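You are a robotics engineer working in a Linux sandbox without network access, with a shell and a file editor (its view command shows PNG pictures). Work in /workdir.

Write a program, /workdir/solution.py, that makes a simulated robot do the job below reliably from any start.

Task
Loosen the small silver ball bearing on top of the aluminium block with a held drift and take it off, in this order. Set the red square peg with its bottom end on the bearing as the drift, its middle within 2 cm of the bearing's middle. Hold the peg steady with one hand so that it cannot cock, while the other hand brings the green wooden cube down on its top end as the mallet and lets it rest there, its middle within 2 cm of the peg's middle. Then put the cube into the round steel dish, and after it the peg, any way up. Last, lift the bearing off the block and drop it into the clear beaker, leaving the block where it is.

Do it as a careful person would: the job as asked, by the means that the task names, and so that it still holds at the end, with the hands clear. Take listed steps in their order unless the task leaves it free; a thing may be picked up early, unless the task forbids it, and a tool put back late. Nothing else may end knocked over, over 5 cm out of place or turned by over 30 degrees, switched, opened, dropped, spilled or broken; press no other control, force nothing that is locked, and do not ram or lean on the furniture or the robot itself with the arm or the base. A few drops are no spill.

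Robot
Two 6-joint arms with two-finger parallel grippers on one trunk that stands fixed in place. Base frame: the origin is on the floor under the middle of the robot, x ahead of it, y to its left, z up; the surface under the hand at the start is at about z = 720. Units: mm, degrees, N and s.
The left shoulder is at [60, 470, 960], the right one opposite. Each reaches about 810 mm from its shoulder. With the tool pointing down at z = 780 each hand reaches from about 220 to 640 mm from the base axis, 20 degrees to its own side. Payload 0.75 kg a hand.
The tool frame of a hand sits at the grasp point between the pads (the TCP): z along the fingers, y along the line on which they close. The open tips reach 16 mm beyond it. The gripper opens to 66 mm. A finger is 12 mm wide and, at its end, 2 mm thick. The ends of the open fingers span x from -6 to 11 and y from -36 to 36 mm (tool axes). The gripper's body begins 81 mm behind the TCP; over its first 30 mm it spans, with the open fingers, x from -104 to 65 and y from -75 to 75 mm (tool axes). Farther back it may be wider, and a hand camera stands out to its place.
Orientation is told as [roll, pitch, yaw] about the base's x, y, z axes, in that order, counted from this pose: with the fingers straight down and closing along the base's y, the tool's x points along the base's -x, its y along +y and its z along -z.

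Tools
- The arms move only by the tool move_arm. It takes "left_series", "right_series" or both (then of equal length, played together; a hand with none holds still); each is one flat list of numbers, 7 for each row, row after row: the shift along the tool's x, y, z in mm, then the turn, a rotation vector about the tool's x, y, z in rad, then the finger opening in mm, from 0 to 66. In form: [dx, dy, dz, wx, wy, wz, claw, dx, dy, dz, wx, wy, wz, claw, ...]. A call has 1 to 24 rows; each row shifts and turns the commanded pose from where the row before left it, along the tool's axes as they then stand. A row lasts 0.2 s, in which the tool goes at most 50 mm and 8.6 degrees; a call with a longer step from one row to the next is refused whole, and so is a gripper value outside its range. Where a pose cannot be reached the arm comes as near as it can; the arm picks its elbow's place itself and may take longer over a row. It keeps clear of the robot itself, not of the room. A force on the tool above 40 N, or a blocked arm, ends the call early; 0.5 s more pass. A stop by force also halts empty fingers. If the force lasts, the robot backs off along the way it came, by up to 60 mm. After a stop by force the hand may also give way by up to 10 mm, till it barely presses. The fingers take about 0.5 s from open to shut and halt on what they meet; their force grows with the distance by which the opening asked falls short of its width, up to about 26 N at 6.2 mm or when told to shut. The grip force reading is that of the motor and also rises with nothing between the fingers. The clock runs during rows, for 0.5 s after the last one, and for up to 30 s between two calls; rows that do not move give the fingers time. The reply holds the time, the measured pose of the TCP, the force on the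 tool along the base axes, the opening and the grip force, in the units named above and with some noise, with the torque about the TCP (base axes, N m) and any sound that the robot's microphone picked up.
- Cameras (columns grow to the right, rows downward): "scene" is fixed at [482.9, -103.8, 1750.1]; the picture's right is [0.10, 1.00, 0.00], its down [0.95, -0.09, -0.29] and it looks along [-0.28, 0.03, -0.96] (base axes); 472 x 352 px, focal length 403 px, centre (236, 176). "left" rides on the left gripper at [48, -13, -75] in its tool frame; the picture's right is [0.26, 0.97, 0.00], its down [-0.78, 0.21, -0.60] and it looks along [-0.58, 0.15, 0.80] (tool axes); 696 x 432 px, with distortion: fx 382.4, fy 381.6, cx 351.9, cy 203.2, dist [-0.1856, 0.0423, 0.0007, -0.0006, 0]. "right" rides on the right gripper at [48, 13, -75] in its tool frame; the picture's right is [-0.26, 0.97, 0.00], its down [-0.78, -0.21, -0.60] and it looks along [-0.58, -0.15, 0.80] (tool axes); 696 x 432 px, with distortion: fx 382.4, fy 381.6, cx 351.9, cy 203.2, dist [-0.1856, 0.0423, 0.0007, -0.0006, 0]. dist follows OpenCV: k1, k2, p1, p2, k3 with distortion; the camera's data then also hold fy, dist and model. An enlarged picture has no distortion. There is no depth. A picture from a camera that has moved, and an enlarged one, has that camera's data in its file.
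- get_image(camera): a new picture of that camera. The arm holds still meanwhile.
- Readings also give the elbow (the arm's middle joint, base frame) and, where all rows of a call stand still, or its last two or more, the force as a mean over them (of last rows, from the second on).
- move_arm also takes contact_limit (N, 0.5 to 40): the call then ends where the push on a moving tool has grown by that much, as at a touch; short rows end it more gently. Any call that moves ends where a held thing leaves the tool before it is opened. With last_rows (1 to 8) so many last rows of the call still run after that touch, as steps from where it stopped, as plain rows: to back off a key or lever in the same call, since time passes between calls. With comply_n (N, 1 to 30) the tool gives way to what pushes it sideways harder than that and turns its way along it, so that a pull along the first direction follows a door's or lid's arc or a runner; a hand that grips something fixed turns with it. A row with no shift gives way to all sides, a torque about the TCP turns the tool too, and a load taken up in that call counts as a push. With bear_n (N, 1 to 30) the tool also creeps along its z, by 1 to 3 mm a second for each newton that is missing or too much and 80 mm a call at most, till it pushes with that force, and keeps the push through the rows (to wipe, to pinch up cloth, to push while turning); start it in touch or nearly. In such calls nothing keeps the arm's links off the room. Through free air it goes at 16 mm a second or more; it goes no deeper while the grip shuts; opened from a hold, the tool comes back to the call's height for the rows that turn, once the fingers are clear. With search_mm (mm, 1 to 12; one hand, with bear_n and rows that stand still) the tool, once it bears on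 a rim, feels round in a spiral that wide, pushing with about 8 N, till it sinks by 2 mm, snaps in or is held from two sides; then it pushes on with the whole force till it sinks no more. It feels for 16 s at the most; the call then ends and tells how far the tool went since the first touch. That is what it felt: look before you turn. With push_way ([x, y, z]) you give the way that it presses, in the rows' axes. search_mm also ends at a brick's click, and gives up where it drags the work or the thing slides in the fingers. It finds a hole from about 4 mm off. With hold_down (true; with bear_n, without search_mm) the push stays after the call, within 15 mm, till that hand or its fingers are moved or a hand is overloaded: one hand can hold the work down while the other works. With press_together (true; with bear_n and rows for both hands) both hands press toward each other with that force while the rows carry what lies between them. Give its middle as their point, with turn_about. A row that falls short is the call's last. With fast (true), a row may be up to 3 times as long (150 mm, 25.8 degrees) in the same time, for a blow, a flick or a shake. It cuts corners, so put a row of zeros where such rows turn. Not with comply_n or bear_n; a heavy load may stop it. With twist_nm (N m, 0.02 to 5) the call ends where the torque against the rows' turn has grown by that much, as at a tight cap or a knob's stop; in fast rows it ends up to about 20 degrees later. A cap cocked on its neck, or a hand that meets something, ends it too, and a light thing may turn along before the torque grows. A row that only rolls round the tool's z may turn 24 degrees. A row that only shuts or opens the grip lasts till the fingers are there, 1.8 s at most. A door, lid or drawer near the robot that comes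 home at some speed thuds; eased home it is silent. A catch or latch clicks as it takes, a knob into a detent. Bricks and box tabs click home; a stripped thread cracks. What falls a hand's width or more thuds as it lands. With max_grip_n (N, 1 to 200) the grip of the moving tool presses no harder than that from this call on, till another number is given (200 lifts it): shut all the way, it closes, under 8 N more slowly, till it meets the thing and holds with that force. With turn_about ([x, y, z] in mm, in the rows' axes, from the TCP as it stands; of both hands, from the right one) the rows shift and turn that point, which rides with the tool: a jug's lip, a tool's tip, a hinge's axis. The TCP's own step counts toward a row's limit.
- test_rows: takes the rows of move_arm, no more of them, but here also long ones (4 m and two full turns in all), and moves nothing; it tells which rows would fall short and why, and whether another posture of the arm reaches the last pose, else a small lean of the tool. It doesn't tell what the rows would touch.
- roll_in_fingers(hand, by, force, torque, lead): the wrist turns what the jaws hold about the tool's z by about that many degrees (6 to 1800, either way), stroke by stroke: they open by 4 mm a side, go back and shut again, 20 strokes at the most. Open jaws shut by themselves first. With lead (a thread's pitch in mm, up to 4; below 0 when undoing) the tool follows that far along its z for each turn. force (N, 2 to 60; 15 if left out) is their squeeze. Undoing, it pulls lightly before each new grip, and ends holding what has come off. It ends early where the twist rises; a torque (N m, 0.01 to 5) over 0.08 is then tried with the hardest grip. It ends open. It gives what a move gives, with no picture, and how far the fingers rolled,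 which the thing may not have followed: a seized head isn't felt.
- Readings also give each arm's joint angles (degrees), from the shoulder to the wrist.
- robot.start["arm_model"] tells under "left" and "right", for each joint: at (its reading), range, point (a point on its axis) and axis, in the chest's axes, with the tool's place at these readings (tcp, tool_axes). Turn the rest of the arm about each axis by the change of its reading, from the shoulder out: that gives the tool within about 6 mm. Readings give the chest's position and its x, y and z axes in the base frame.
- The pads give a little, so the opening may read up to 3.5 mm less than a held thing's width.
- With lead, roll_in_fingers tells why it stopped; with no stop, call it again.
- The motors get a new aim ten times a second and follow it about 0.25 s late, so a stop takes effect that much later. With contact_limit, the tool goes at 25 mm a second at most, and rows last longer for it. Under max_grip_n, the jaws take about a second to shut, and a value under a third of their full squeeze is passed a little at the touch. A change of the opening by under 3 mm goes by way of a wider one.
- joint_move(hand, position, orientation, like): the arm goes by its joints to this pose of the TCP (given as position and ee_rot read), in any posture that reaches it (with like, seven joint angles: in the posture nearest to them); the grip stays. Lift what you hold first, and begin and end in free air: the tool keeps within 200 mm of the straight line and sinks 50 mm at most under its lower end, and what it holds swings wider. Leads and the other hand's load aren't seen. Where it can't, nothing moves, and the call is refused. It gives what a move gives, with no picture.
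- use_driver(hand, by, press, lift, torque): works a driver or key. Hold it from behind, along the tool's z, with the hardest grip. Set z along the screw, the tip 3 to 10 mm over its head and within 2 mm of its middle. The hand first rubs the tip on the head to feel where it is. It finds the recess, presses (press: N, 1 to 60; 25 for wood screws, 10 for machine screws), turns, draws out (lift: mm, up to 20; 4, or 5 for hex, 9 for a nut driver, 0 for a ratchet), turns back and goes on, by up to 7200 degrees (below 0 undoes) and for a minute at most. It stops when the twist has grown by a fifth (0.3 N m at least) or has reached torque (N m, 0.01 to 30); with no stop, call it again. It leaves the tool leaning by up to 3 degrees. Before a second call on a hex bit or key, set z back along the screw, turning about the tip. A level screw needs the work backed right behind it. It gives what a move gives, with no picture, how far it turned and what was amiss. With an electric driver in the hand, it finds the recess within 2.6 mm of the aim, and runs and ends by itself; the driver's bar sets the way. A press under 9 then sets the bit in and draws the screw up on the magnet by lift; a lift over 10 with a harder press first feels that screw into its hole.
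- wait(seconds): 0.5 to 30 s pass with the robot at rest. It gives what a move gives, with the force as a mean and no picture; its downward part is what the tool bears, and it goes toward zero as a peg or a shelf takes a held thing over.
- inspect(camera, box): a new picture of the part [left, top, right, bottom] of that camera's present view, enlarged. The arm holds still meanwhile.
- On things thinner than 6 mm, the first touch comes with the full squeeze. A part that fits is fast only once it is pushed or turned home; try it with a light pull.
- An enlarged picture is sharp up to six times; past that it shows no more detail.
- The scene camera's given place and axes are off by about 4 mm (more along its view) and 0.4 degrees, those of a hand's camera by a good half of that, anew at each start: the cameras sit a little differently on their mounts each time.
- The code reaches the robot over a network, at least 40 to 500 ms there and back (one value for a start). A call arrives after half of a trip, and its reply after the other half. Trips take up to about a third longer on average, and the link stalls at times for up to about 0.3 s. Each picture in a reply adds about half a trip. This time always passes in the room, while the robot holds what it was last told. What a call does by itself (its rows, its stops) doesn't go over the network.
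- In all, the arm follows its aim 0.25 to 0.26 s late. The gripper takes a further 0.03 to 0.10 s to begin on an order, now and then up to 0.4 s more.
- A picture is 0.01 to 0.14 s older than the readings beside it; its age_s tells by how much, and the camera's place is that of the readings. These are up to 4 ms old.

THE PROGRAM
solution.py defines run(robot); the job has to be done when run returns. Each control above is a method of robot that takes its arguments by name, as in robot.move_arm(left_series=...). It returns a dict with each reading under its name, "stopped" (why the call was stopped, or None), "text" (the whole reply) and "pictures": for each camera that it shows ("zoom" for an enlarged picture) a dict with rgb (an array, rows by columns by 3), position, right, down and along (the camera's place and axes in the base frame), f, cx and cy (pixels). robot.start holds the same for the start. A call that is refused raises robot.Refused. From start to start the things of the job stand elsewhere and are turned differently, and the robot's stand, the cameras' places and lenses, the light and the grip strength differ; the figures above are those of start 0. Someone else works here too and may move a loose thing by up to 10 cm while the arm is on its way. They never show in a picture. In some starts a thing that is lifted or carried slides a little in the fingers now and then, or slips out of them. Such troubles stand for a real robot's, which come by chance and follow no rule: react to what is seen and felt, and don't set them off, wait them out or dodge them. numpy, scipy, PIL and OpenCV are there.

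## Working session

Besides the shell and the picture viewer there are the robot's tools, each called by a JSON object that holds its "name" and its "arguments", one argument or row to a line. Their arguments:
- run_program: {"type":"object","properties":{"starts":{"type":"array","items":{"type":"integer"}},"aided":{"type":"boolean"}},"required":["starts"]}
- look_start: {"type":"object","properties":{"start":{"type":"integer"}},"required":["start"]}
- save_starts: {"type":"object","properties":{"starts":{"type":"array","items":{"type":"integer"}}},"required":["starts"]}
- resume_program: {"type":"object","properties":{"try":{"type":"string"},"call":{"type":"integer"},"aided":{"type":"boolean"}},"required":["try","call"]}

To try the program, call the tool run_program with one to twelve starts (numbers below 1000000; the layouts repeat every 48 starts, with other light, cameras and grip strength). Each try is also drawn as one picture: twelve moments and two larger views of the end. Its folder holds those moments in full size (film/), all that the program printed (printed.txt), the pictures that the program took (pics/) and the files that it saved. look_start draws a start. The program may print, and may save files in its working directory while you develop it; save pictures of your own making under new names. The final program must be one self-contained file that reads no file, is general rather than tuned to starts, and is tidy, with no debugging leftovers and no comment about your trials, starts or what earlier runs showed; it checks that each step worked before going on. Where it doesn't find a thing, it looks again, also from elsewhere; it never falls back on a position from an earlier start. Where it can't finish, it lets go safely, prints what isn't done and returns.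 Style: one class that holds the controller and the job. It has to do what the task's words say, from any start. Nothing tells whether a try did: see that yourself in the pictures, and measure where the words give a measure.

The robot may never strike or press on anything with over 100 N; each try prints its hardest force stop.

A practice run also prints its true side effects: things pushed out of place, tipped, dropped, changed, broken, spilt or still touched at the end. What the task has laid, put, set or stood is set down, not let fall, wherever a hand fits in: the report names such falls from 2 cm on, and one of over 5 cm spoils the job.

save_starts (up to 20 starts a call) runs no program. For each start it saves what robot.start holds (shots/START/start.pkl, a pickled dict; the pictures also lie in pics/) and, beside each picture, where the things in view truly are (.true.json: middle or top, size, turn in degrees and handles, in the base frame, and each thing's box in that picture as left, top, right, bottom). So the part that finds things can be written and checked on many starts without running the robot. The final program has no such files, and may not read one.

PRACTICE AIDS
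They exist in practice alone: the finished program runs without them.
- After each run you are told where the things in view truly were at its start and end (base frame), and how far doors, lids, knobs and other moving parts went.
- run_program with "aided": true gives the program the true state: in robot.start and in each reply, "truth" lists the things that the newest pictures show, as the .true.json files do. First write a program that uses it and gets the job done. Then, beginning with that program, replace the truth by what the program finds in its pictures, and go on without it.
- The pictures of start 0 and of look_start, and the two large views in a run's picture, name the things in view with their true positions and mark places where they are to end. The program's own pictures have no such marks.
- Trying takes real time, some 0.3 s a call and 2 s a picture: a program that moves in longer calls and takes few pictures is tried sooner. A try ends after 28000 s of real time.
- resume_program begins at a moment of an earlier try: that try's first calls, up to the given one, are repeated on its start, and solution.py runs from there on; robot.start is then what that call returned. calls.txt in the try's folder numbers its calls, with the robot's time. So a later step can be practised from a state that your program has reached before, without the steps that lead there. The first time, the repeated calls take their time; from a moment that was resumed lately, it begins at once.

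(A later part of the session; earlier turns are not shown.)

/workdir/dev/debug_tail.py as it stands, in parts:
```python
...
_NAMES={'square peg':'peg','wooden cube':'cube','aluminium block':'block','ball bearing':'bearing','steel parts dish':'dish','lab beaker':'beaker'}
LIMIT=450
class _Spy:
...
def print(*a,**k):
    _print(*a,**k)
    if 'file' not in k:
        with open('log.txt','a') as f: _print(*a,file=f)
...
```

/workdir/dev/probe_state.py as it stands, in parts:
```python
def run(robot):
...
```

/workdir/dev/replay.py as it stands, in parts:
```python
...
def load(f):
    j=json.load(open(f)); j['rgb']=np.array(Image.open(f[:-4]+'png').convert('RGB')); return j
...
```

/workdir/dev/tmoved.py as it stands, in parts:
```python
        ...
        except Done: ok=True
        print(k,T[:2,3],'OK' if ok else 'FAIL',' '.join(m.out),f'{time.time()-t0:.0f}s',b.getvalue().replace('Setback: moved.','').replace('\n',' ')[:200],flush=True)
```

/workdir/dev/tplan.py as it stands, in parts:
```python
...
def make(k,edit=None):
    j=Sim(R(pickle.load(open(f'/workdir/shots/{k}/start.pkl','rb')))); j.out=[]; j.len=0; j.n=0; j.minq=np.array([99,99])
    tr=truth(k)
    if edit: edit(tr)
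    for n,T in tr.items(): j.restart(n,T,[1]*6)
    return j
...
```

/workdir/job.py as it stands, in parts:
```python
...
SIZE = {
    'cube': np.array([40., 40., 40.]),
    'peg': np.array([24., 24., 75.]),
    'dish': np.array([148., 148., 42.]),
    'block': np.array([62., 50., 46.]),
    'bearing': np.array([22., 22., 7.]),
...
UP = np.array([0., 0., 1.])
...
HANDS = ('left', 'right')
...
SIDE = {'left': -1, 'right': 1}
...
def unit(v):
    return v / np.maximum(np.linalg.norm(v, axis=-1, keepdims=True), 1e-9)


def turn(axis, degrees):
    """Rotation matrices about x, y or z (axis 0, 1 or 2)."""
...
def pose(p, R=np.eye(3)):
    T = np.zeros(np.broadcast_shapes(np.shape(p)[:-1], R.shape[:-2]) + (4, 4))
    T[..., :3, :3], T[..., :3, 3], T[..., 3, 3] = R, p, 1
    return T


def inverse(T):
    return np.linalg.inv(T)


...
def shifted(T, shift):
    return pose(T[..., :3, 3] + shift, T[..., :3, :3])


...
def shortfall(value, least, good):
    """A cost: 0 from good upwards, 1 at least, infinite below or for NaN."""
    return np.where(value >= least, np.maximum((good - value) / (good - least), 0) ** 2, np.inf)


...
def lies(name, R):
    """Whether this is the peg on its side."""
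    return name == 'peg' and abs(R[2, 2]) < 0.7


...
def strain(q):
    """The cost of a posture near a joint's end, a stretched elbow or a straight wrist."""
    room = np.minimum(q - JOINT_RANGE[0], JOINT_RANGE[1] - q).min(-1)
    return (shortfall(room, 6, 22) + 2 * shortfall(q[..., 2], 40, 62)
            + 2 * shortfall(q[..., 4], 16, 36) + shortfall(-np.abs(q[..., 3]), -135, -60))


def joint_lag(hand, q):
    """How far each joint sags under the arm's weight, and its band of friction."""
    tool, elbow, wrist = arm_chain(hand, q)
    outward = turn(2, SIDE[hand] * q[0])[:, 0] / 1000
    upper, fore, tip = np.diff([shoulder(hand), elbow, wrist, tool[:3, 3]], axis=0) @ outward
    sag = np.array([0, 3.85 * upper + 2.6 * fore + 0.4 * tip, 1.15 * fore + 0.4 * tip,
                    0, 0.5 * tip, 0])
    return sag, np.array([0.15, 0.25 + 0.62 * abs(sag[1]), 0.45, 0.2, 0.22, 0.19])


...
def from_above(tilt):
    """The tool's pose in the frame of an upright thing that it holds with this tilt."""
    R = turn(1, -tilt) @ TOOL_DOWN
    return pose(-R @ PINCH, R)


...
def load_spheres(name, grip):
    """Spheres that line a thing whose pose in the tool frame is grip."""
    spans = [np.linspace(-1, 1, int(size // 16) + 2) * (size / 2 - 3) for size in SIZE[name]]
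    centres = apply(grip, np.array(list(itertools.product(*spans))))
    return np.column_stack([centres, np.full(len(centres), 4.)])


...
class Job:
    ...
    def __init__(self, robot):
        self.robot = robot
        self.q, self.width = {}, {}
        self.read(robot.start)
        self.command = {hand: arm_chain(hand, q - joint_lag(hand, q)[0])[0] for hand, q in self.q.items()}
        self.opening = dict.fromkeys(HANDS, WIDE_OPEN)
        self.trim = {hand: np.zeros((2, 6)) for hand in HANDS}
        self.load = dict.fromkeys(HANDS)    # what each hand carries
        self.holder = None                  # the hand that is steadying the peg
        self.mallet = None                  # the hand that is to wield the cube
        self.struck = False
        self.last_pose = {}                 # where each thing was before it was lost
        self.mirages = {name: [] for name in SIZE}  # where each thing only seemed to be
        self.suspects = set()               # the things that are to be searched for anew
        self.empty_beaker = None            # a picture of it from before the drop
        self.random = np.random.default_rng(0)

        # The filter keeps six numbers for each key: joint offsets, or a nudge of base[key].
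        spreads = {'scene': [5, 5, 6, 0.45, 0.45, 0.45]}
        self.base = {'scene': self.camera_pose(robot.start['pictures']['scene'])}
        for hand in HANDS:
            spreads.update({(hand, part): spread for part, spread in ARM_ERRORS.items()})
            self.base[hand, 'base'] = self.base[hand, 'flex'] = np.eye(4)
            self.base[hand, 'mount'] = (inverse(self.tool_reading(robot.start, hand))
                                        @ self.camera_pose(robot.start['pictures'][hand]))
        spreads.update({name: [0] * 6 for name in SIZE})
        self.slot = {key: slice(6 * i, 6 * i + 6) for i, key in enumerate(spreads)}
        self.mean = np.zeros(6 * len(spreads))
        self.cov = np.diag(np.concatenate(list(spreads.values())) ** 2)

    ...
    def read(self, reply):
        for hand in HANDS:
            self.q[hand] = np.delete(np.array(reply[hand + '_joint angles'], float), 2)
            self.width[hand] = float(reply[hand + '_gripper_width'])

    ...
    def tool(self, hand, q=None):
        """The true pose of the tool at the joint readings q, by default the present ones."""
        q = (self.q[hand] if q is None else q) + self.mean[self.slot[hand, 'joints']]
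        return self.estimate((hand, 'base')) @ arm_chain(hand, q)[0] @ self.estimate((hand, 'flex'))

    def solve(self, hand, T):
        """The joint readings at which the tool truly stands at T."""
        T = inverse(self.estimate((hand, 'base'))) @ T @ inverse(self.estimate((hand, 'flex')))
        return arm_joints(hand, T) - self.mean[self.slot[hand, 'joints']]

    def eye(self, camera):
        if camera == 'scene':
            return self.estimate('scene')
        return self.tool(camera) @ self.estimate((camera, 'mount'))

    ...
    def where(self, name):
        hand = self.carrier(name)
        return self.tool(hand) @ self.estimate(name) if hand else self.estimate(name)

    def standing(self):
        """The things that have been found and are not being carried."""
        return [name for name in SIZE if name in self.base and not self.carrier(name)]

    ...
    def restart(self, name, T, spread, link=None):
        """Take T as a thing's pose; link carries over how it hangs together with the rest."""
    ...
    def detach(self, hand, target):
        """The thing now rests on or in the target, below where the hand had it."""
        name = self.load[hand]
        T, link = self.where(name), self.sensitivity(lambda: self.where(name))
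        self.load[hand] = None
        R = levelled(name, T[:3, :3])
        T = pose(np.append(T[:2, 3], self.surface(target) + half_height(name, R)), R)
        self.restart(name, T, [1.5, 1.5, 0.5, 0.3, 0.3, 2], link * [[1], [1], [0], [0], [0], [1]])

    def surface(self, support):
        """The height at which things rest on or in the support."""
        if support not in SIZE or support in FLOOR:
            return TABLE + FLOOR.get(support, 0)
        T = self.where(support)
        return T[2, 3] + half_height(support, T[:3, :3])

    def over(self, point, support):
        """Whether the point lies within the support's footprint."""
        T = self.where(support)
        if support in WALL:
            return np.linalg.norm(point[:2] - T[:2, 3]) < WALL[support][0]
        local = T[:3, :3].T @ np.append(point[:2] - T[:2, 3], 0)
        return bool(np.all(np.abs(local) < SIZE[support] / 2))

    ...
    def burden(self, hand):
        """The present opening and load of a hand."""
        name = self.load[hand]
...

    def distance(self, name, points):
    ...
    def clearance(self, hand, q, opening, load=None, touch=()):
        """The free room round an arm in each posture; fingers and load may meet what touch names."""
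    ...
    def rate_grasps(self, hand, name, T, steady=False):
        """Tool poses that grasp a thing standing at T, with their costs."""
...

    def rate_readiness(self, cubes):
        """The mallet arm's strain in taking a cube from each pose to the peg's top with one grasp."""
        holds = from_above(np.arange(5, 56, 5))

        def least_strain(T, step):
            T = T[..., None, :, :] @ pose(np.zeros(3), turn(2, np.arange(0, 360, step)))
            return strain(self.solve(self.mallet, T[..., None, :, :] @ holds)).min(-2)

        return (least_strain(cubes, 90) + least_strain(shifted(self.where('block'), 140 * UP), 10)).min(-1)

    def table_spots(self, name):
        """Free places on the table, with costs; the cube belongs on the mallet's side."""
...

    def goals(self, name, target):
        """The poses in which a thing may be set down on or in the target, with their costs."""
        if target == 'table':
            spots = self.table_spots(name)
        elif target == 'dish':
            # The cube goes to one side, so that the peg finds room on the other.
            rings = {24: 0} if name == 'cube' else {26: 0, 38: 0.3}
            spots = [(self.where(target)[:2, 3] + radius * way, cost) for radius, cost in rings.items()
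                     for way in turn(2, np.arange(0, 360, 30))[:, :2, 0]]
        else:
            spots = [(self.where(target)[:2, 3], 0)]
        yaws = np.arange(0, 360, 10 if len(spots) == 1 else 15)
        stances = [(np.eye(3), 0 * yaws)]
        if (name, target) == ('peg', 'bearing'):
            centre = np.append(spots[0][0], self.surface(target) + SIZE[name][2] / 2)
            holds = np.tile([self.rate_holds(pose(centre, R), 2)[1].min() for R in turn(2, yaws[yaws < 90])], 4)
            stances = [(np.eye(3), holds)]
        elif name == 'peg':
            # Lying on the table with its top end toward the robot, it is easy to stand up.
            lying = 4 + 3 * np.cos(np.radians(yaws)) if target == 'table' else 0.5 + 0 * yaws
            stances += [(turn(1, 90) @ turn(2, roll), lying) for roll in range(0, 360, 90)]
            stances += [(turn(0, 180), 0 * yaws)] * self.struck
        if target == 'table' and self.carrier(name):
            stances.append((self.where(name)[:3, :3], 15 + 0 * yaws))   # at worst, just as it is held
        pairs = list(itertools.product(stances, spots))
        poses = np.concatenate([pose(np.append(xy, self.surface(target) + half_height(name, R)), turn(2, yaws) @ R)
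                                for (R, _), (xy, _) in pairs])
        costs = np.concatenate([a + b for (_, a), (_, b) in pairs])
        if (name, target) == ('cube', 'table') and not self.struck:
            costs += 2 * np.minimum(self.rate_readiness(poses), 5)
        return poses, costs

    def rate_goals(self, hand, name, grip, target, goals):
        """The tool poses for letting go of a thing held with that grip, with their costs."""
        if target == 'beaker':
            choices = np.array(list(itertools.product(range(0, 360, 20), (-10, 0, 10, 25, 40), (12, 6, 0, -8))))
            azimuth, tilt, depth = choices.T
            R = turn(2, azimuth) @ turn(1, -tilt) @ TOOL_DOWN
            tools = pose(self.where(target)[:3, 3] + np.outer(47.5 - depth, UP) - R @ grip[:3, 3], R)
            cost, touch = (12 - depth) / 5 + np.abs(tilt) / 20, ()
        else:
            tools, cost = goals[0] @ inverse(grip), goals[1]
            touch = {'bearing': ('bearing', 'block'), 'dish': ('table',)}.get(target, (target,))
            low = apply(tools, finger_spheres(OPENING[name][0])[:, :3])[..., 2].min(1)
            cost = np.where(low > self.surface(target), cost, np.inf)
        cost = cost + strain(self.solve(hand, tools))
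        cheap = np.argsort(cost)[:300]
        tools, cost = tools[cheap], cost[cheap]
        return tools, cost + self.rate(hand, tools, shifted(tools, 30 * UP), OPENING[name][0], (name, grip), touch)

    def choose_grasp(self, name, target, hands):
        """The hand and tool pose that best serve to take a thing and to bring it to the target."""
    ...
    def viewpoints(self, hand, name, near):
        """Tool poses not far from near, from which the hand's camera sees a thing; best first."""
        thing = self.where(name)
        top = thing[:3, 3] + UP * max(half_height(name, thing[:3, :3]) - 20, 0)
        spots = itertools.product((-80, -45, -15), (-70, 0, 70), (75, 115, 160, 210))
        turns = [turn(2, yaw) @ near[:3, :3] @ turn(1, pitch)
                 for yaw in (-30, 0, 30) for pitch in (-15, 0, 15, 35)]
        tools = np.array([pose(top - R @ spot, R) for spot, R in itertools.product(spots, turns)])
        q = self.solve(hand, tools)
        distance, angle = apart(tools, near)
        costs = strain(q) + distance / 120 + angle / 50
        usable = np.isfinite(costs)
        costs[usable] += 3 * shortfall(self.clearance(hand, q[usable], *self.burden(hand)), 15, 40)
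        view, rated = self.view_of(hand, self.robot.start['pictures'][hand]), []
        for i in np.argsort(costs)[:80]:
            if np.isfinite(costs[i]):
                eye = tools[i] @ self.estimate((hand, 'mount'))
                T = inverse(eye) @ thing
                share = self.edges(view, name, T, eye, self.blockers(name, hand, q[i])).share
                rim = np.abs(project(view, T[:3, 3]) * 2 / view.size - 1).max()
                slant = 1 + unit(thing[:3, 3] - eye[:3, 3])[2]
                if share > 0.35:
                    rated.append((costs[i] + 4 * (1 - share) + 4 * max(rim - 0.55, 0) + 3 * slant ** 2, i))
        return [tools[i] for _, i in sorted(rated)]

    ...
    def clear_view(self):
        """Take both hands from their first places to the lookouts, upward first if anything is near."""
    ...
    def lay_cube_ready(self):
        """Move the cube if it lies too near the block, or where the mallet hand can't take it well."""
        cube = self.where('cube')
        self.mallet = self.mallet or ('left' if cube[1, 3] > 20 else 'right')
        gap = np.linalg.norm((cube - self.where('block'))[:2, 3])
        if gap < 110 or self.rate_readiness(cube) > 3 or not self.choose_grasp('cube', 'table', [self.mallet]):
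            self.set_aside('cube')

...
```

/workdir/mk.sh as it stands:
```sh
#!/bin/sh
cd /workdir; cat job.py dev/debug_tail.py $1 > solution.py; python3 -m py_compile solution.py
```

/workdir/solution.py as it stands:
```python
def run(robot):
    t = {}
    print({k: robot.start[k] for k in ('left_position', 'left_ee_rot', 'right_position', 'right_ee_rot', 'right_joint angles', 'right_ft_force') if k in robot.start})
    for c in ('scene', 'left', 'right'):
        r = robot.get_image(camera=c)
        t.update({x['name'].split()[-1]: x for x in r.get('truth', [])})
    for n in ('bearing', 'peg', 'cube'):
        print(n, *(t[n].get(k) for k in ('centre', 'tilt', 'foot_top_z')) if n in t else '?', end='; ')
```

```bash
cd /workdir; cp job.py solution.py; cat dev/tlie.py; cat dev/fault_tail.py; cat dev/mkfault.py
```

```text
from tplan import *
import job
np.set_printoptions(precision=1)
class Stop(Exception): pass
class S2(Sim):
    mode=None
    def goals(s,name,target):
        P,c=super().goals(name,target)
        if (name,target)==('peg','dish') and s.mode is not None:
            lie=np.abs(P[:,2,2])<.5
            if s.mode=='up': return P[~lie],c[~lie]
            P,c=P[lie],c[lie]-.5
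            return np.concatenate([P@pose(np.zeros(3),turn(2,a)) for a in(0,90,180,270)]),np.tile(c,4)
        return P,c
for k in eval(sys.argv[1]):
    j=make(k); j.__class__=S2; j.mallet='right'; j.struck=True
    for h in HANDS: j.q[h]=j.solve(h,lookout(h))
    b=j.where('bearing')[:3,3]; j.restart('peg',pose(b+[0,0,41],turn(2,17*k)),[1]*6)
    j.restart('cube',pose(b+[0,0,98.5],turn(2,17*k)),[1]*6)
    try: j.transfer('cube','dish')
    except RuntimeError as e: print(k,e); continue
    o=f'{k} '
    for mode in('up','lie'):
        j.mode=mode; t0=time.time(); ch=j.choose_grasp('peg','dish',HANDS)
        if not ch: o+=f'| {mode} none'; continue
        h,T=ch; tools,costs=j.rate_grasps(h,'peg',j.where('peg')); c1=costs[np.argmin(sum(apart(tools,T)))]
        grip=inverse(T)@j.where('peg'); tl,c=j.rate_goals(h,'peg',grip,'dish',j.goals('peg','dish')); G=tl[c.argmin()]
        tilt=lambda T:np.degrees(np.arctan2(-T[2,0],-T[2,2]))
        room=j.clearance(h,j.solve(h,G[None]),36,('peg',grip),('table',))[0]
        o+=f'| {mode} {h[0]} {c1:.1f}+{c.min():.1f} tilt {tilt(T):.0f}>{tilt(G):.0f} room {room:.0f} {time.time()-t0:.0f}s '
    print(o,flush=True)

PLAN={(401, -190): {('peg', 'bearing'): 6.0, ('cube', 'peg'): 6.0, ('cube', 'dish'): 6.0, ('peg', 'dish'): 6.0}, (435, -226): {('peg', 'bearing'): 4.0, ('cube', 'peg'): 4.0, ('cube', 'dish'): 4.0, ('peg', 'dish'): 4.0}, (452, -83): {('peg', 'bearing'): 13.0, ('cube', 'peg'): 11.0, ('cube', 'dish'): 11.0, ('peg', 'dish'): 11.0}, (499, -169): {('peg', 'bearing'): 7.0, ('cube', 'peg'): 7.0, ('cube', 'dish'): 7.0, ('peg', 'dish'): 7.0}}
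_Debug=Debug
class Debug(_Debug):
    fault=None; armed=None
    def survey(s):
        super().survey()
        if s.fault is None:
            c=s.where('cube')[:2,3]; s.fault=PLAN[min(PLAN,key=lambda k:np.linalg.norm(c-k))]
    def pick(s,name,target,hands=HANDS):
        s.armed=s.fault.pop((name,target),None); return super().pick(name,target,hands)
    def back_off(s,hand):
        if s.armed and s.load[hand]:
            name=s.load[hand]; s.load[hand]=None; left,s.armed=s.armed,None
            d=SIZE[name][2 if name=='peg' else 0]/2+s.tool(hand)[2,3]-(s.tool(hand)@pose(PINCH))[2,3]+(s.tool(hand)@s.estimate(name))[2,3]-s.tool(hand)[2,3]-left
            w=SIZE[name][0]; s.open_fingers(hand,w+10); s.reach(hand,shifted(s.tool(hand),d*UP)); s.set_fingers(hand,[w+6,w+2,w-2,w-6,0,0]); s.load[hand]=name; print('SLIDE',name,round(d))
        super().back_off(hand)
import sys; sys.path[:0]=['/workdir','/workdir/dev']
from fit0 import truth
# usage: start:name:target:share ...
plan={}
for a in sys.argv[1:]:
    k,name,target,share=a.split(':'); p=truth(int(k)%48)['cube'][:2,3]; plan[(round(p[0]),round(p[1]))]=(name,target,float(share))
open('/workdir/dev/fault_tail.py','w').write(f'''
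PLAN={plan!r}
_Debug=Debug
class Debug(_Debug):
    fault=None; armed=False
    def survey(s):
        super().survey()
        if s.fault is None:
            c=s.where('cube')[:2,3]; s.fault=PLAN[min(PLAN,key=lambda k:np.linalg.norm(c-k))]; print('FAULT',s.fault)
    def pick(s,name,target,hands=HANDS):
        s.armed=s.fault[:2]==(name,target); s.skip=s.fault[2]>0 if s.armed else 0
        return super().pick(name,target,hands)
    def send(s,hand,commands,openings):
        if s.armed and s.load[hand] and len(commands)>4:
            if s.skip: s.skip=0
            else:
                s.armed=False; k=max(2,int(abs(s.fault[2])*(len(commands)-4))); super().send(hand,commands[:k],openings[:k]); s.fault=(None,)*3
                w=s.width[hand]+8; print('DROP at',s.where(s.load[hand])[:3,3])
                r=s.robot.move_arm(**{{hand+'_series':[0,0,0,0,0,0,w]*4+[0,0,0,0,0,0,0]*3}})
                s.read(r); s.command[hand]=s.tool_reading(r,hand); s.swing(hand,s.q[hand]); raise RuntimeError('injected drop')
        return super().send(hand,commands,openings)
''')
```

```bash
cd /workdir/dev; export OMP_NUM_THREADS=1 OPENBLAS_NUM_THREADS=1; cat > tdrop.py <<'E'
from tplan import *
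import copy,io,contextlib
class Done(BaseException): pass
class D(Sim):
    def hold_peg(s): raise Done
    def beaker_floor(s): raise Done
    def desc(s,h,touch):
        T=s.tool(h); q=s.q[h]
        return f"{h[0]}{np.degrees(np.arctan2(-T[2,0],-T[2,2])):.0f}/{s.clearance(h,q[None],*s.burden(h),touch=touch)[0]:.0f}"+('L' if s.load[h] and lies(s.load[h],s.where(s.load[h])) else '')
rng=np.random.default_rng(int(sys.argv[2]))
for k in eval(sys.argv[1]):
  for struck in (False,True):
    j=make(k); j.__class__=D; j.clear_view(); j.mallet='right'; j.struck=struck
    c0=j.where('block')[:2,3] if struck or rng.random()<.4 else j.where('peg')[:2,3]
    if struck: j.restart('cube',pose(np.append(j.where('dish')[:2,3]+[20,-13],754),turn(2,60)),[1]*6)
    while True:
        T=pose(np.append(c0+rng.normal(size=2)*55,732),turn(2,rng.uniform(0,360))@turn(1,90)); pts=load_spheres('peg',T)[:,:3]
        if all(j.distance(n,pts).min()>4 and not j.over(T[:3,3],n) for n in j.standing() if n!='peg'): break
    j.restart('peg',T,[1]*6); j.clear_view=lambda:None; b=io.StringIO(); t0=time.time(); ok=False
    try:
        with contextlib.redirect_stdout(b): j.run()
    except Done: ok=True
    print(k,int(struck),T[:2,3],'OK' if ok else 'FAIL',' '.join(j.out),f'{time.time()-t0:.0f}s',b.getvalue().replace('\n',' ').replace('Setback: ','')[:110],flush=True)
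E
timeout 570 python3 tdrop.py "range(0,48,2)" 0 > drop_old.txt 2>&1; cut -c1-200 drop_old.txt
```

```text
0 0 [322. 186.] OK pe:l35/43 >bea:l-55/52 8s 
0 1 [351. -17.] OK pe:r-0/15 >dis:r90/7 10s 
2 0 [528.  49.] OK pe:l25/43 >tab:l25/59L pe:l-0/16 >bea:l90/24 13s 
2 1 [ 440. -116.] OK pe:r35/30 >dis:r-55/17 6s 
4 0 [349. -28.] OK pe:r25/35 >bea:r-65/25 8s 
4 1 [ 458. -115.] OK pe:r-25/7 >dis:r65/16 7s 
6 0 [399. 161.] OK pe:l50/13 >bea:l-40/99 7s 
6 1 [493.  35.] OK pe:l-10/49 >dis:l80/9 4s 
8 0 [455.  83.] OK pe:l-10/13 >tab:l-10/24L pe:l25/37 >bea:l-65/19 11s 
8 1 [ 470. -123.] OK pe:r-20/24 >dis:r70/10 15s 
10 0 [516. 146.] OK pe:l35/43 >bea:l-55/52 9s 
10 1 [400. -15.] OK pe:r-15/12 >dis:r75/7 13s 
12 0 [394. 254.] OK pe:l35/43 >bea:l-55/33 9s 
12 1 [507. -74.] OK pe:r-15/16 >dis:r75/7 11s 
14 0 [527.   9.] FAIL  33s no hand can get at the peg. no hand can get at the peg. no hand can get at the peg. no hand can get at the peg
14 1 [518. -70.] OK pe:r30/9 >dis:r-60/17 7s 
16 0 [467. 185.] OK pe:l25/19 >bea:l-65/25 7s 
16 1 [460.  46.] FAIL pe:l10/10 >tab:l10/47L pe:l-20/28 >tab:l70/34 pe:l10/37 >tab:l10/74 pe:l10/44 >tab:l10/74 pe:l10/44 >tab:l10/74 pe:l10/44 >tab:l10/74 pe:l10/44 >tab:l10/74 pe:l15/44 >tab:l15/71 
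18 0 [614. 126.] OK pe:l25/18 >bea:l-65/25 6s 
18 1 [ 413. -107.] OK pe:l35/4 >dis:l-55/15 3s 
20 0 [622. 250.] OK pe:l20/42 >tab:l20/67L pe:l30/27 >bea:l-60/38 14s 
20 1 [547.  63.] OK pe:l-25/23 >dis:l65/9 4s 
22 0 [423. 150.] OK pe:l-15/34 >bea:l75/21 8s 
22 1 [315. -56.] OK pe:r30/9 >dis:r-60/14 23s 
24 0 [288. -22.] OK pe:r25/27 >bea:r-65/25 6s 
24 1 [511.   0.] OK pe:r30/11 >dis:r-60/14 4s 
26 0 [547. 225.] OK pe:l-5/51 >bea:l85/13 8s 
26 1 [ 462. -131.] OK pe:r30/29 >dis:r-60/14 7s 
28 0 [348.  10.] OK pe:r-0/24 >bea:r90/22 8s 
28 1 [404.  40.] OK pe:r30/9 >dis:r-60/17 13s 
30 0 [ 436. -138.] OK pe:r-15/13 >bea:r75/43 5s 
30 1 [399. -76.] OK pe:r-15/46 >dis:r75/12 7s 
```

```bash
cd /workdir/dev; export OMP_NUM_THREADS=1 OPENBLAS_NUM_THREADS=1; grep FAIL drop_old.txt | cut -c1-600; cat > t16.py <<'E'
from tplan import *
np.set_printoptions(precision=1)
j=make(16); j.clear_view(); j.mallet='right'; j.struck=True
j.restart('cube',pose(np.append(j.where('dish')[:2,3]+[20,-13],754),turn(2,60)),[1]*6)
for xy in ([430,45],[430,90],[452,0],[408,135]):
  j.restart('peg',pose(np.array([*xy,757.5]),turn(2,20)),[1]*6)
  print(xy,j.choose_grasp('peg','dish',HANDS) is not None,[j.rate_grasps(h,'peg',j.where('peg'))[1].min() for h in HANDS])
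print([(s,round(c,1)) for s,c in j.table_spots('peg')[:8]]); print({n:j.where(n)[:2,3] for n in SIZE})
E
python3 t16.py
```

```text
14 0 [527.   9.] FAIL  33s no hand can get at the peg. no hand can get at the peg. no hand can get at the peg. no hand can get at the peg
16 1 [460.  46.] FAIL pe:l10/10 >tab:l10/47L pe:l-20/28 >tab:l70/34 pe:l10/37 >tab:l10/74 pe:l10/44 >tab:l10/74 pe:l10/44 >tab:l10/74 pe:l10/44 >tab:l10/74 pe:l10/44 >tab:l10/74 pe:l15/44 >tab:l15/71 pe:l10/44 >tab:l10/74 pe:l10/44 >tab:l10/74 pe:l15/44 >tab:l15/71 pe:l10/44 >tab:l10/74 pe:l10/44 >tab:l10/74 pe:l15/44 >tab:l15/71 pe:l15/44 >tab:l15/71 pe:l10/44 >tab:l10/74 pe:l15/44 >tab:l15/71 pe:l10/44 >tab:l10/74 pe:l10/44 >tab:l10/74 pe:l10/44 >tab:l10/74 pe:l15/44 >tab:l15/71 pe:l10/44 >tab:l10/74 pe:l15/44 >tab:l15/71 pe:l10/44 >tab:l10/74 pe:l15/44 >tab:l15/71 pe:l10/44 >tab:l10/74 pe:l
[430, 45] True [np.float64(4.878102756603809), np.float64(6.9488571112379525)]
[430, 90] True [np.float64(0.0), np.float64(2.0548655103298787)]
[452, 0] True [np.float64(10.204088310485785), np.float64(6.487772127288347)]
[408, 135] False [np.float64(0.0), np.float64(inf)]
[(array([ 496, -135]), np.float64(1.3)), (array([540, -90]), np.float64(1.3)), (array([496, 135]), np.float64(1.3)), (array([ 452, -180]), np.float64(1.3)), (array([ 540, -135]), np.float64(1.3)), (array([540, 135]), np.float64(1.4)), (array([496, 180]), np.float64(1.4)), (array([540,  90]), np.float64(1.5))]
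{'cube': array([ 291., -291.]), 'peg': array([408., 135.]), 'dish': array([ 271., -278.]), 'block': array([420.,   0.]), 'bearing': array([420.,   0.]), 'beaker': array([318., 202.])}
```

```bash
cd /workdir; python3 - <<'E'
s=open('job.py').read()
def rep(a,b):
    global s
    assert s.count(a)==1,(s.count(a),a); s=s.replace(a,b)
a=s.index('    def rate_readiness(self, cubes):'); b=s.index('    def goals(self, name, target):')
s=s[:a]+'''    def rate_readiness(self, name, poses):
        """The least strain with which one grasp takes a thing from each pose on to its next place."""
        if self.struck:
            hands, place = HANDS, shifted(self.where('beaker' if name == 'bearing' else 'dish'), 40 * UP)
        else:
            hands = [self.mallet] if name == 'cube' else HANDS
            place = shifted(self.where('block'), {'cube': 140, 'peg': 80, 'bearing': 40}[name] * UP)

        def least_strain(hand, T, step):
            T = T[..., None, :, :] @ pose(np.zeros(3), turn(2, np.arange(0, 360, step)))
            tools = T[..., None, :, :] @ from_above(np.arange(5, 66, 10))
            cost = slant(tools)
            usable = np.isfinite(cost)
            cost[usable] += strain(self.solve(hand, tools[usable]))
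            return cost.min(-2)

        return np.min([least_strain(hand, poses, 90) + least_strain(hand, place, 10) for hand in hands], (0, -1))

    def table_spots(self, name):
        """Free places on the table, with costs; the cube belongs on the mallet's side."""
        spots = np.array(list(itertools.product(range(320, 541, 44), range(-270, 271, 45))))
        others = np.array([self.where(other)[:2, 3] for other in self.standing() if other != name])
        radii = [SIZE[other][0] / 2 + 25 * (other == 'block') for other in self.standing() if other != name]
        side = -160 * SIDE[self.mallet] if name == 'cube' else 0
        costs = (np.abs(spots - [430, side]) @ [1 / 300, 1 / 150]
                 + 8 * shortfall(cdist(spots, others) - radii, 30, 110).sum(1))
        for used in self.used_spots[name]:
            costs += 3 * (np.linalg.norm(spots - used, axis=1) < 30)
        return [(spot, cost) for spot, cost in zip(spots, costs) if np.isfinite(cost)]

'''+s[b:]
rep('''            # Lying on the table with its top end toward the robot, it is easy to stand up.
            lying = 4 + 3 * np.cos(np.radians(yaws)) if target == 'table' else 0.5 + 0 * yaws
            stances += [(turn(1, 90) @ turn(2, roll), lying) for roll in range(0, 360, 90)]
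''','''            stances += [(turn(1, 90) @ turn(2, roll), 0.5 + 0 * yaws) for roll in range(0, 360, 90)]
''')
rep('''        if (name, target) == ('cube', 'table') and not self.struck:
            costs += 2 * np.minimum(self.rate_readiness(poses), 5)
''','''        if target == 'table':
            costs += 2 * np.minimum(self.rate_readiness(name, poses), 6)
''')
rep("self.rate_readiness(cube) > 3 or not self.choose_grasp('cube', 'table', [self.mallet]):","self.rate_readiness('cube', cube) > 3 or not self.choose_grasp('cube', 'table', [self.mallet]):")
rep('''            tools, cost = goals[0] @ inverse(grip), goals[1]
''','''            tools = goals[0] @ inverse(grip)
''')
rep("cost = np.where(low > self.surface(target), cost, np.inf)","cost = np.where(low > self.surface(target), goals[1] + slant(tools), np.inf)")
rep('''def joint_lag(hand, q):''','''def slant(T):
    """The cost of a tool that is nearly level: its camera then misses what lies below it."""
    return 3 * shortfall(-T[..., 2, 2], 0.35, 0.65)


def joint_lag(hand, q):''')
rep('''        self.suspects = set() ''','''        self.used_spots = {name: [] for name in SIZE}   # where each thing has been laid aside
        self.suspects = set() ''')
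rep('''        self.restart(name, T, [1.5, 1.5, 0.5, 0.3, 0.3, 2], link * [[1], [1], [0], [0], [0], [1]])
''','''        self.restart(name, T, [1.5, 1.5, 0.5, 0.3, 0.3, 2], link * [[1], [1], [0], [0], [0], [1]])
        if target == 'table':
            self.used_spots[name].append(T[:2, 3])
''')
s=s.replace('''                slant = 1 + unit(thing[:3, 3] - eye[:3, 3])[2]''','''                flatness = 1 + unit(thing[:3, 3] - eye[:3, 3])[2]''').replace('3 * slant ** 2','3 * flatness ** 2')
open('job.py','w').write(s)
E
cd dev; export OMP_NUM_THREADS=1 OPENBLAS_NUM_THREADS=1; timeout 570 python3 tdrop.py "range(0,48,2)" 0 > drop_new.txt 2>&1; cut -c1-200 drop_new.txt
```

```text
0 0 [322. 186.] OK pe:l40/35 >bea:l-50/59 8s 
0 1 [351. -17.] OK pe:l5/18 >tab:l5/31L pe:r35/4 >dis:r-55/7 28s 
2 0 [528.  49.] OK pe:l25/43 >tab:l25/59L pe:l30/36 >bea:l-60/38 12s 
2 1 [ 440. -116.] OK pe:r40/30 >dis:r-50/17 6s 
4 0 [349. -28.] OK pe:l40/35 >bea:l-50/66 9s 
4 1 [ 458. -115.] OK pe:r45/7 >dis:r-45/17 7s 
6 0 [399. 161.] OK pe:l50/13 >bea:l-40/99 8s 
6 1 [493.  35.] OK pe:l-25/11 >dis:l65/7 5s 
8 0 [455.  83.] OK pe:l5/13 >tab:l5/23L pe:l-35/28 >bea:l55/36 13s 
8 1 [ 470. -123.] OK pe:r-35/6 >dis:r55/17 19s 
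10 0 [516. 146.] OK pe:l40/35 >bea:l-50/66 8s 
10 1 [400. -15.] OK pe:r35/10 >dis:r-55/8 19s 
12 0 [394. 254.] OK pe:l35/43 >bea:l-55/33 8s 
12 1 [507. -74.] OK pe:r-30/11 >dis:r60/12 11s 
14 0 [527.   9.] FAIL  21s no hand can get at the peg. no hand can get at the peg. no hand can get at the peg. no hand can get at the peg
14 1 [518. -70.] OK pe:r35/9 >dis:r-55/17 7s 
16 0 [467. 185.] OK pe:l25/19 >bea:l-65/25 7s 
16 1 [460.  46.] OK pe:l10/10 >tab:l10/37L pe:r35/32 >dis:r-55/7 29s 
18 0 [614. 126.] OK pe:l25/18 >bea:l-65/25 5s 
18 1 [ 413. -107.] OK pe:l35/4 >dis:l-55/15 3s 
20 0 [622. 250.] OK pe:l20/42 >tab:l20/50L pe:l40/35 >bea:l-50/66 11s 
20 1 [547.  63.] OK pe:l-30/20 >dis:l60/9 4s 
22 0 [423. 150.] OK pe:l-25/35 >bea:l65/23 8s 
22 1 [315. -56.] OK pe:r35/11 >dis:r-55/6 20s 
24 0 [288. -22.] OK pe:r30/18 >bea:r-60/38 8s 
24 1 [511.   0.] OK pe:r30/11 >dis:r-60/14 4s 
26 0 [547. 225.] OK pe:l10/46 >tab:l10/28L pe:r40/31 >bea:r-50/50 13s 
26 1 [ 462. -131.] OK pe:r40/24 >dis:r-50/10 7s 
28 0 [348.  10.] OK pe:l25/13 >bea:l-65/25 9s 
28 1 [404.  40.] OK pe:r35/9 >dis:r-55/17 14s 
30 0 [ 436. -138.] OK pe:r25/13 >bea:r-65/25 7s 
30 1 [399. -76.] OK pe:r45/20 >dis:r-45/17 8s 
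32 0 [597. -43.] FAIL cu:r20/11 >tab:r20/54 35s no hand can get at the peg. no hand can get at the peg. no hand can get at the peg. no hand can get at the peg
32 1 [439. -48.] OK pe:r35/14 >dis:r-55/17 3s 
34 0 [477. 117.] OK pe:l25/18 >bea:l-65/16 5s 
34 1 [442.  75.] OK pe:l-0/9 >tab:l-0/66L pe:l-35/15 >dis:l55/11 10s 
36 0 [391.  14.] OK pe:r25/5 >bea:r-65/21 4s 
36 1 [339.  16.] OK pe:l5/19 >tab:l5/36L pe:r30/6 >dis:r-60/17 24s 
38 0 [202. 105.] OK pe:l35/12 >tab:l35/43L pe:l30/15 >bea:l-60/23 12s 
38 1 [401.  -3.] OK pe:l-10/3 >tab:l-10/24L pe:r30/17 >dis:r-60/10 12s 
40 0 [447. 238.] OK pe:l30/34 >bea:l-60/38 6s 
40 1 [452. -67.] OK pe:r30/15 >dis:r-60/14 10s 
42 0 [537.  43.] OK pe:l35/28 >tab:l35/43L pe:l35/15 >bea:l-55/50 12s 
42 1 [374.  79.] OK pe:l35/32 >dis:l-55/9 12s 
44 0 [385. 175.] OK pe:l-30/5 >bea:l60/37 4s 
44 1 [512. -34.] OK pe:r-30/7 >dis:r60/17 3s 
46 0 [376. 276.] OK pe:l-35/28 >bea:l55/77 7s 
46 1 [349.  28.] OK pe:l35/17 >dis:l-55/6 14s 
```

```bash
cd /workdir; cmp job.py solution.py; cmp solution.py dev/job_v14.py && echo "solution is v14"; diff dev/job_v14.py job.py; grep -c OK dev/drop_new.txt; grep FAIL dev/drop_new.txt | cut -c1-120
```

```text
job.py solution.py differ: byte 7711, line 197
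solution is v14
196a197,201
> def slant(T):
>     """The cost of a tool that is nearly level: its camera then misses what lies below it."""
>     return 3 * shortfall(-T[..., 2, 2], 0.35, 0.65)
> 
> 
465a471
>         self.used_spots = {name: [] for name in SIZE}   # where each thing has been laid aside
586a593,594
>         if target == 'table':
>             self.used_spots[name].append(T[:2, 3])
1106,1108c1114,1120
<     def rate_readiness(self, cubes):
<         """The mallet arm's strain in taking a cube from each pose to the peg's top with one grasp."""
<         holds = from_above(np.arange(5, 56, 5))
---
>     def rate_readiness(self, name, poses):
>         """The least strain with which one grasp takes a thing from each pose on to its next place."""
>         if self.struck:
>             hands, place = HANDS, shifted(self.where('beaker' if name == 'bearing' else 'dish'), 40 * UP)
>         else:
>             hands = [self.mallet] if name == 'cube' else HANDS
>             place = shifted(self.where('block'), {'cube': 140, 'peg': 80, 'bearing': 40}[name] * UP)
1110c1122
<         def least_strain(T, step):
---
>         def least_strain(hand, T, step):
1112c1124,1128
<             return strain(self.solve(self.mallet, T[..., None, :, :] @ holds)).min(-2)
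---
>             tools = T[..., None, :, :] @ from_above(np.arange(5, 66, 10))
>             cost = slant(tools)
>             usable = np.isfinite(cost)
>             cost[usable] += strain(self.solve(hand, tools[usable]))
>             return cost.min(-2)
1114c1130
<         return (least_strain(cubes, 90) + least_strain(shifted(self.where('block'), 140 * UP), 10)).min(-1)
---
>         return np.min([least_strain(hand, poses, 90) + least_strain(hand, place, 10) for hand in hands], (0, -1))
1122c1138
<         costs = (np.abs(spots - [430, side]) @ [1 / 300, 1 / 150] + self.random.uniform(0, 0.2, len(spots))
---
>         costs = (np.abs(spots - [430, side]) @ [1 / 300, 1 / 150]
1124c1140,1142
<         return [(spots[i], costs[i]) for i in np.argsort(costs)[:30]]
---
>         for used in self.used_spots[name]:
>             costs += 3 * (np.linalg.norm(spots - used, axis=1) < 30)
>         return [(spot, cost) for spot, cost in zip(spots, costs) if np.isfinite(cost)]
1144,1146c1162
<             # Lying on the table with its top end toward the robot, it is easy to stand up.
<             lying = 4 + 3 * np.cos(np.radians(yaws)) if target == 'table' else 0.5 + 0 * yaws
<             stances += [(turn(1, 90) @ turn(2, roll), lying) for roll in range(0, 360, 90)]
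---
>             stances += [(turn(1, 90) @ turn(2, roll), 0.5 + 0 * yaws) for roll in range(0, 360, 90)]
1154,1155c1170,1171
<         if (name, target) == ('cube', 'table') and not self.struck:
<             costs += 2 * np.minimum(self.rate_readiness(poses), 5)
---
>         if target == 'table':
>             costs += 2 * np.minimum(self.rate_readiness(name, poses), 6)
1167c1183
<             tools, cost = goals[0] @ inverse(grip), goals[1]
---
>             tools = goals[0] @ inverse(grip)
1170c1186
<             cost = np.where(low > self.surface(target), cost, np.inf)
---
>             cost = np.where(low > self.surface(target), goals[1] + slant(tools), np.inf)
1224c1240
<                 slant = 1 + unit(thing[:3, 3] - eye[:3, 3])[2]
---
>                 flatness = 1 + unit(thing[:3, 3] - eye[:3, 3])[2]
1226c1242
<                     rated.append((costs[i] + 4 * (1 - share) + 4 * max(rim - 0.55, 0) + 3 * slant ** 2, i))
---
>                     rated.append((costs[i] + 4 * (1 - share) + 4 * max(rim - 0.55, 0) + 3 * flatness ** 2, i))
1562c1578
<         if gap < 110 or self.rate_readiness(cube) > 3 or not self.choose_grasp('cube', 'table', [self.mallet]):
---
>         if gap < 110 or self.rate_readiness('cube', cube) > 3 or not self.choose_grasp('cube', 'table', [self.mallet]):
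46
14 0 [527.   9.] FAIL  21s no hand can get at the peg. no hand can get at the peg. no hand can get at the peg. no hand c
32 0 [597. -43.] FAIL cu:r20/11 >tab:r20/54 35s no hand can get at the peg. no hand can get at the peg. no hand can get 
```

```bash
cd /workdir; python3 - <<'E'
s=open('job.py').read()
a="""        self.used_spots = {name: [] for name in SIZE}   # where each thing has been laid aside
"""
s=s.replace(a,"""        self.asides = {name: [] for name in SIZE}   # where each thing has been set aside
""").replace('used_spots','asides')
s=s.replace("""        for used in self.asides[name]:
            costs += 3 * (np.linalg.norm(spots - used, axis=1) < 30)""","""        for tried in self.asides[name]:
            costs += 3 * (np.linalg.norm(spots - tried, axis=1) < 30)""")
open('job.py','w').write(s)
E
cp job.py dev/job_v15.py; python3 dev/mkfault.py 288:peg:dish:-0.9 289:peg:dish:0.15 290:peg:dish:0.3 291:peg:bearing:0.5 292:peg:dish:-0.9 293:peg:bearing:0.2 294:peg:dish:0.1 295:peg:bearing:-0.9 296:peg:dish:0.5 297:peg:bearing:0.7 298:peg:dish:0.2 304:peg:dish:-0.9; sed -i 's/^LIMIT=450/LIMIT=650/' dev/debug_tail.py; ./mk.sh dev/fault_tail.py
```

```text
(no output)
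```

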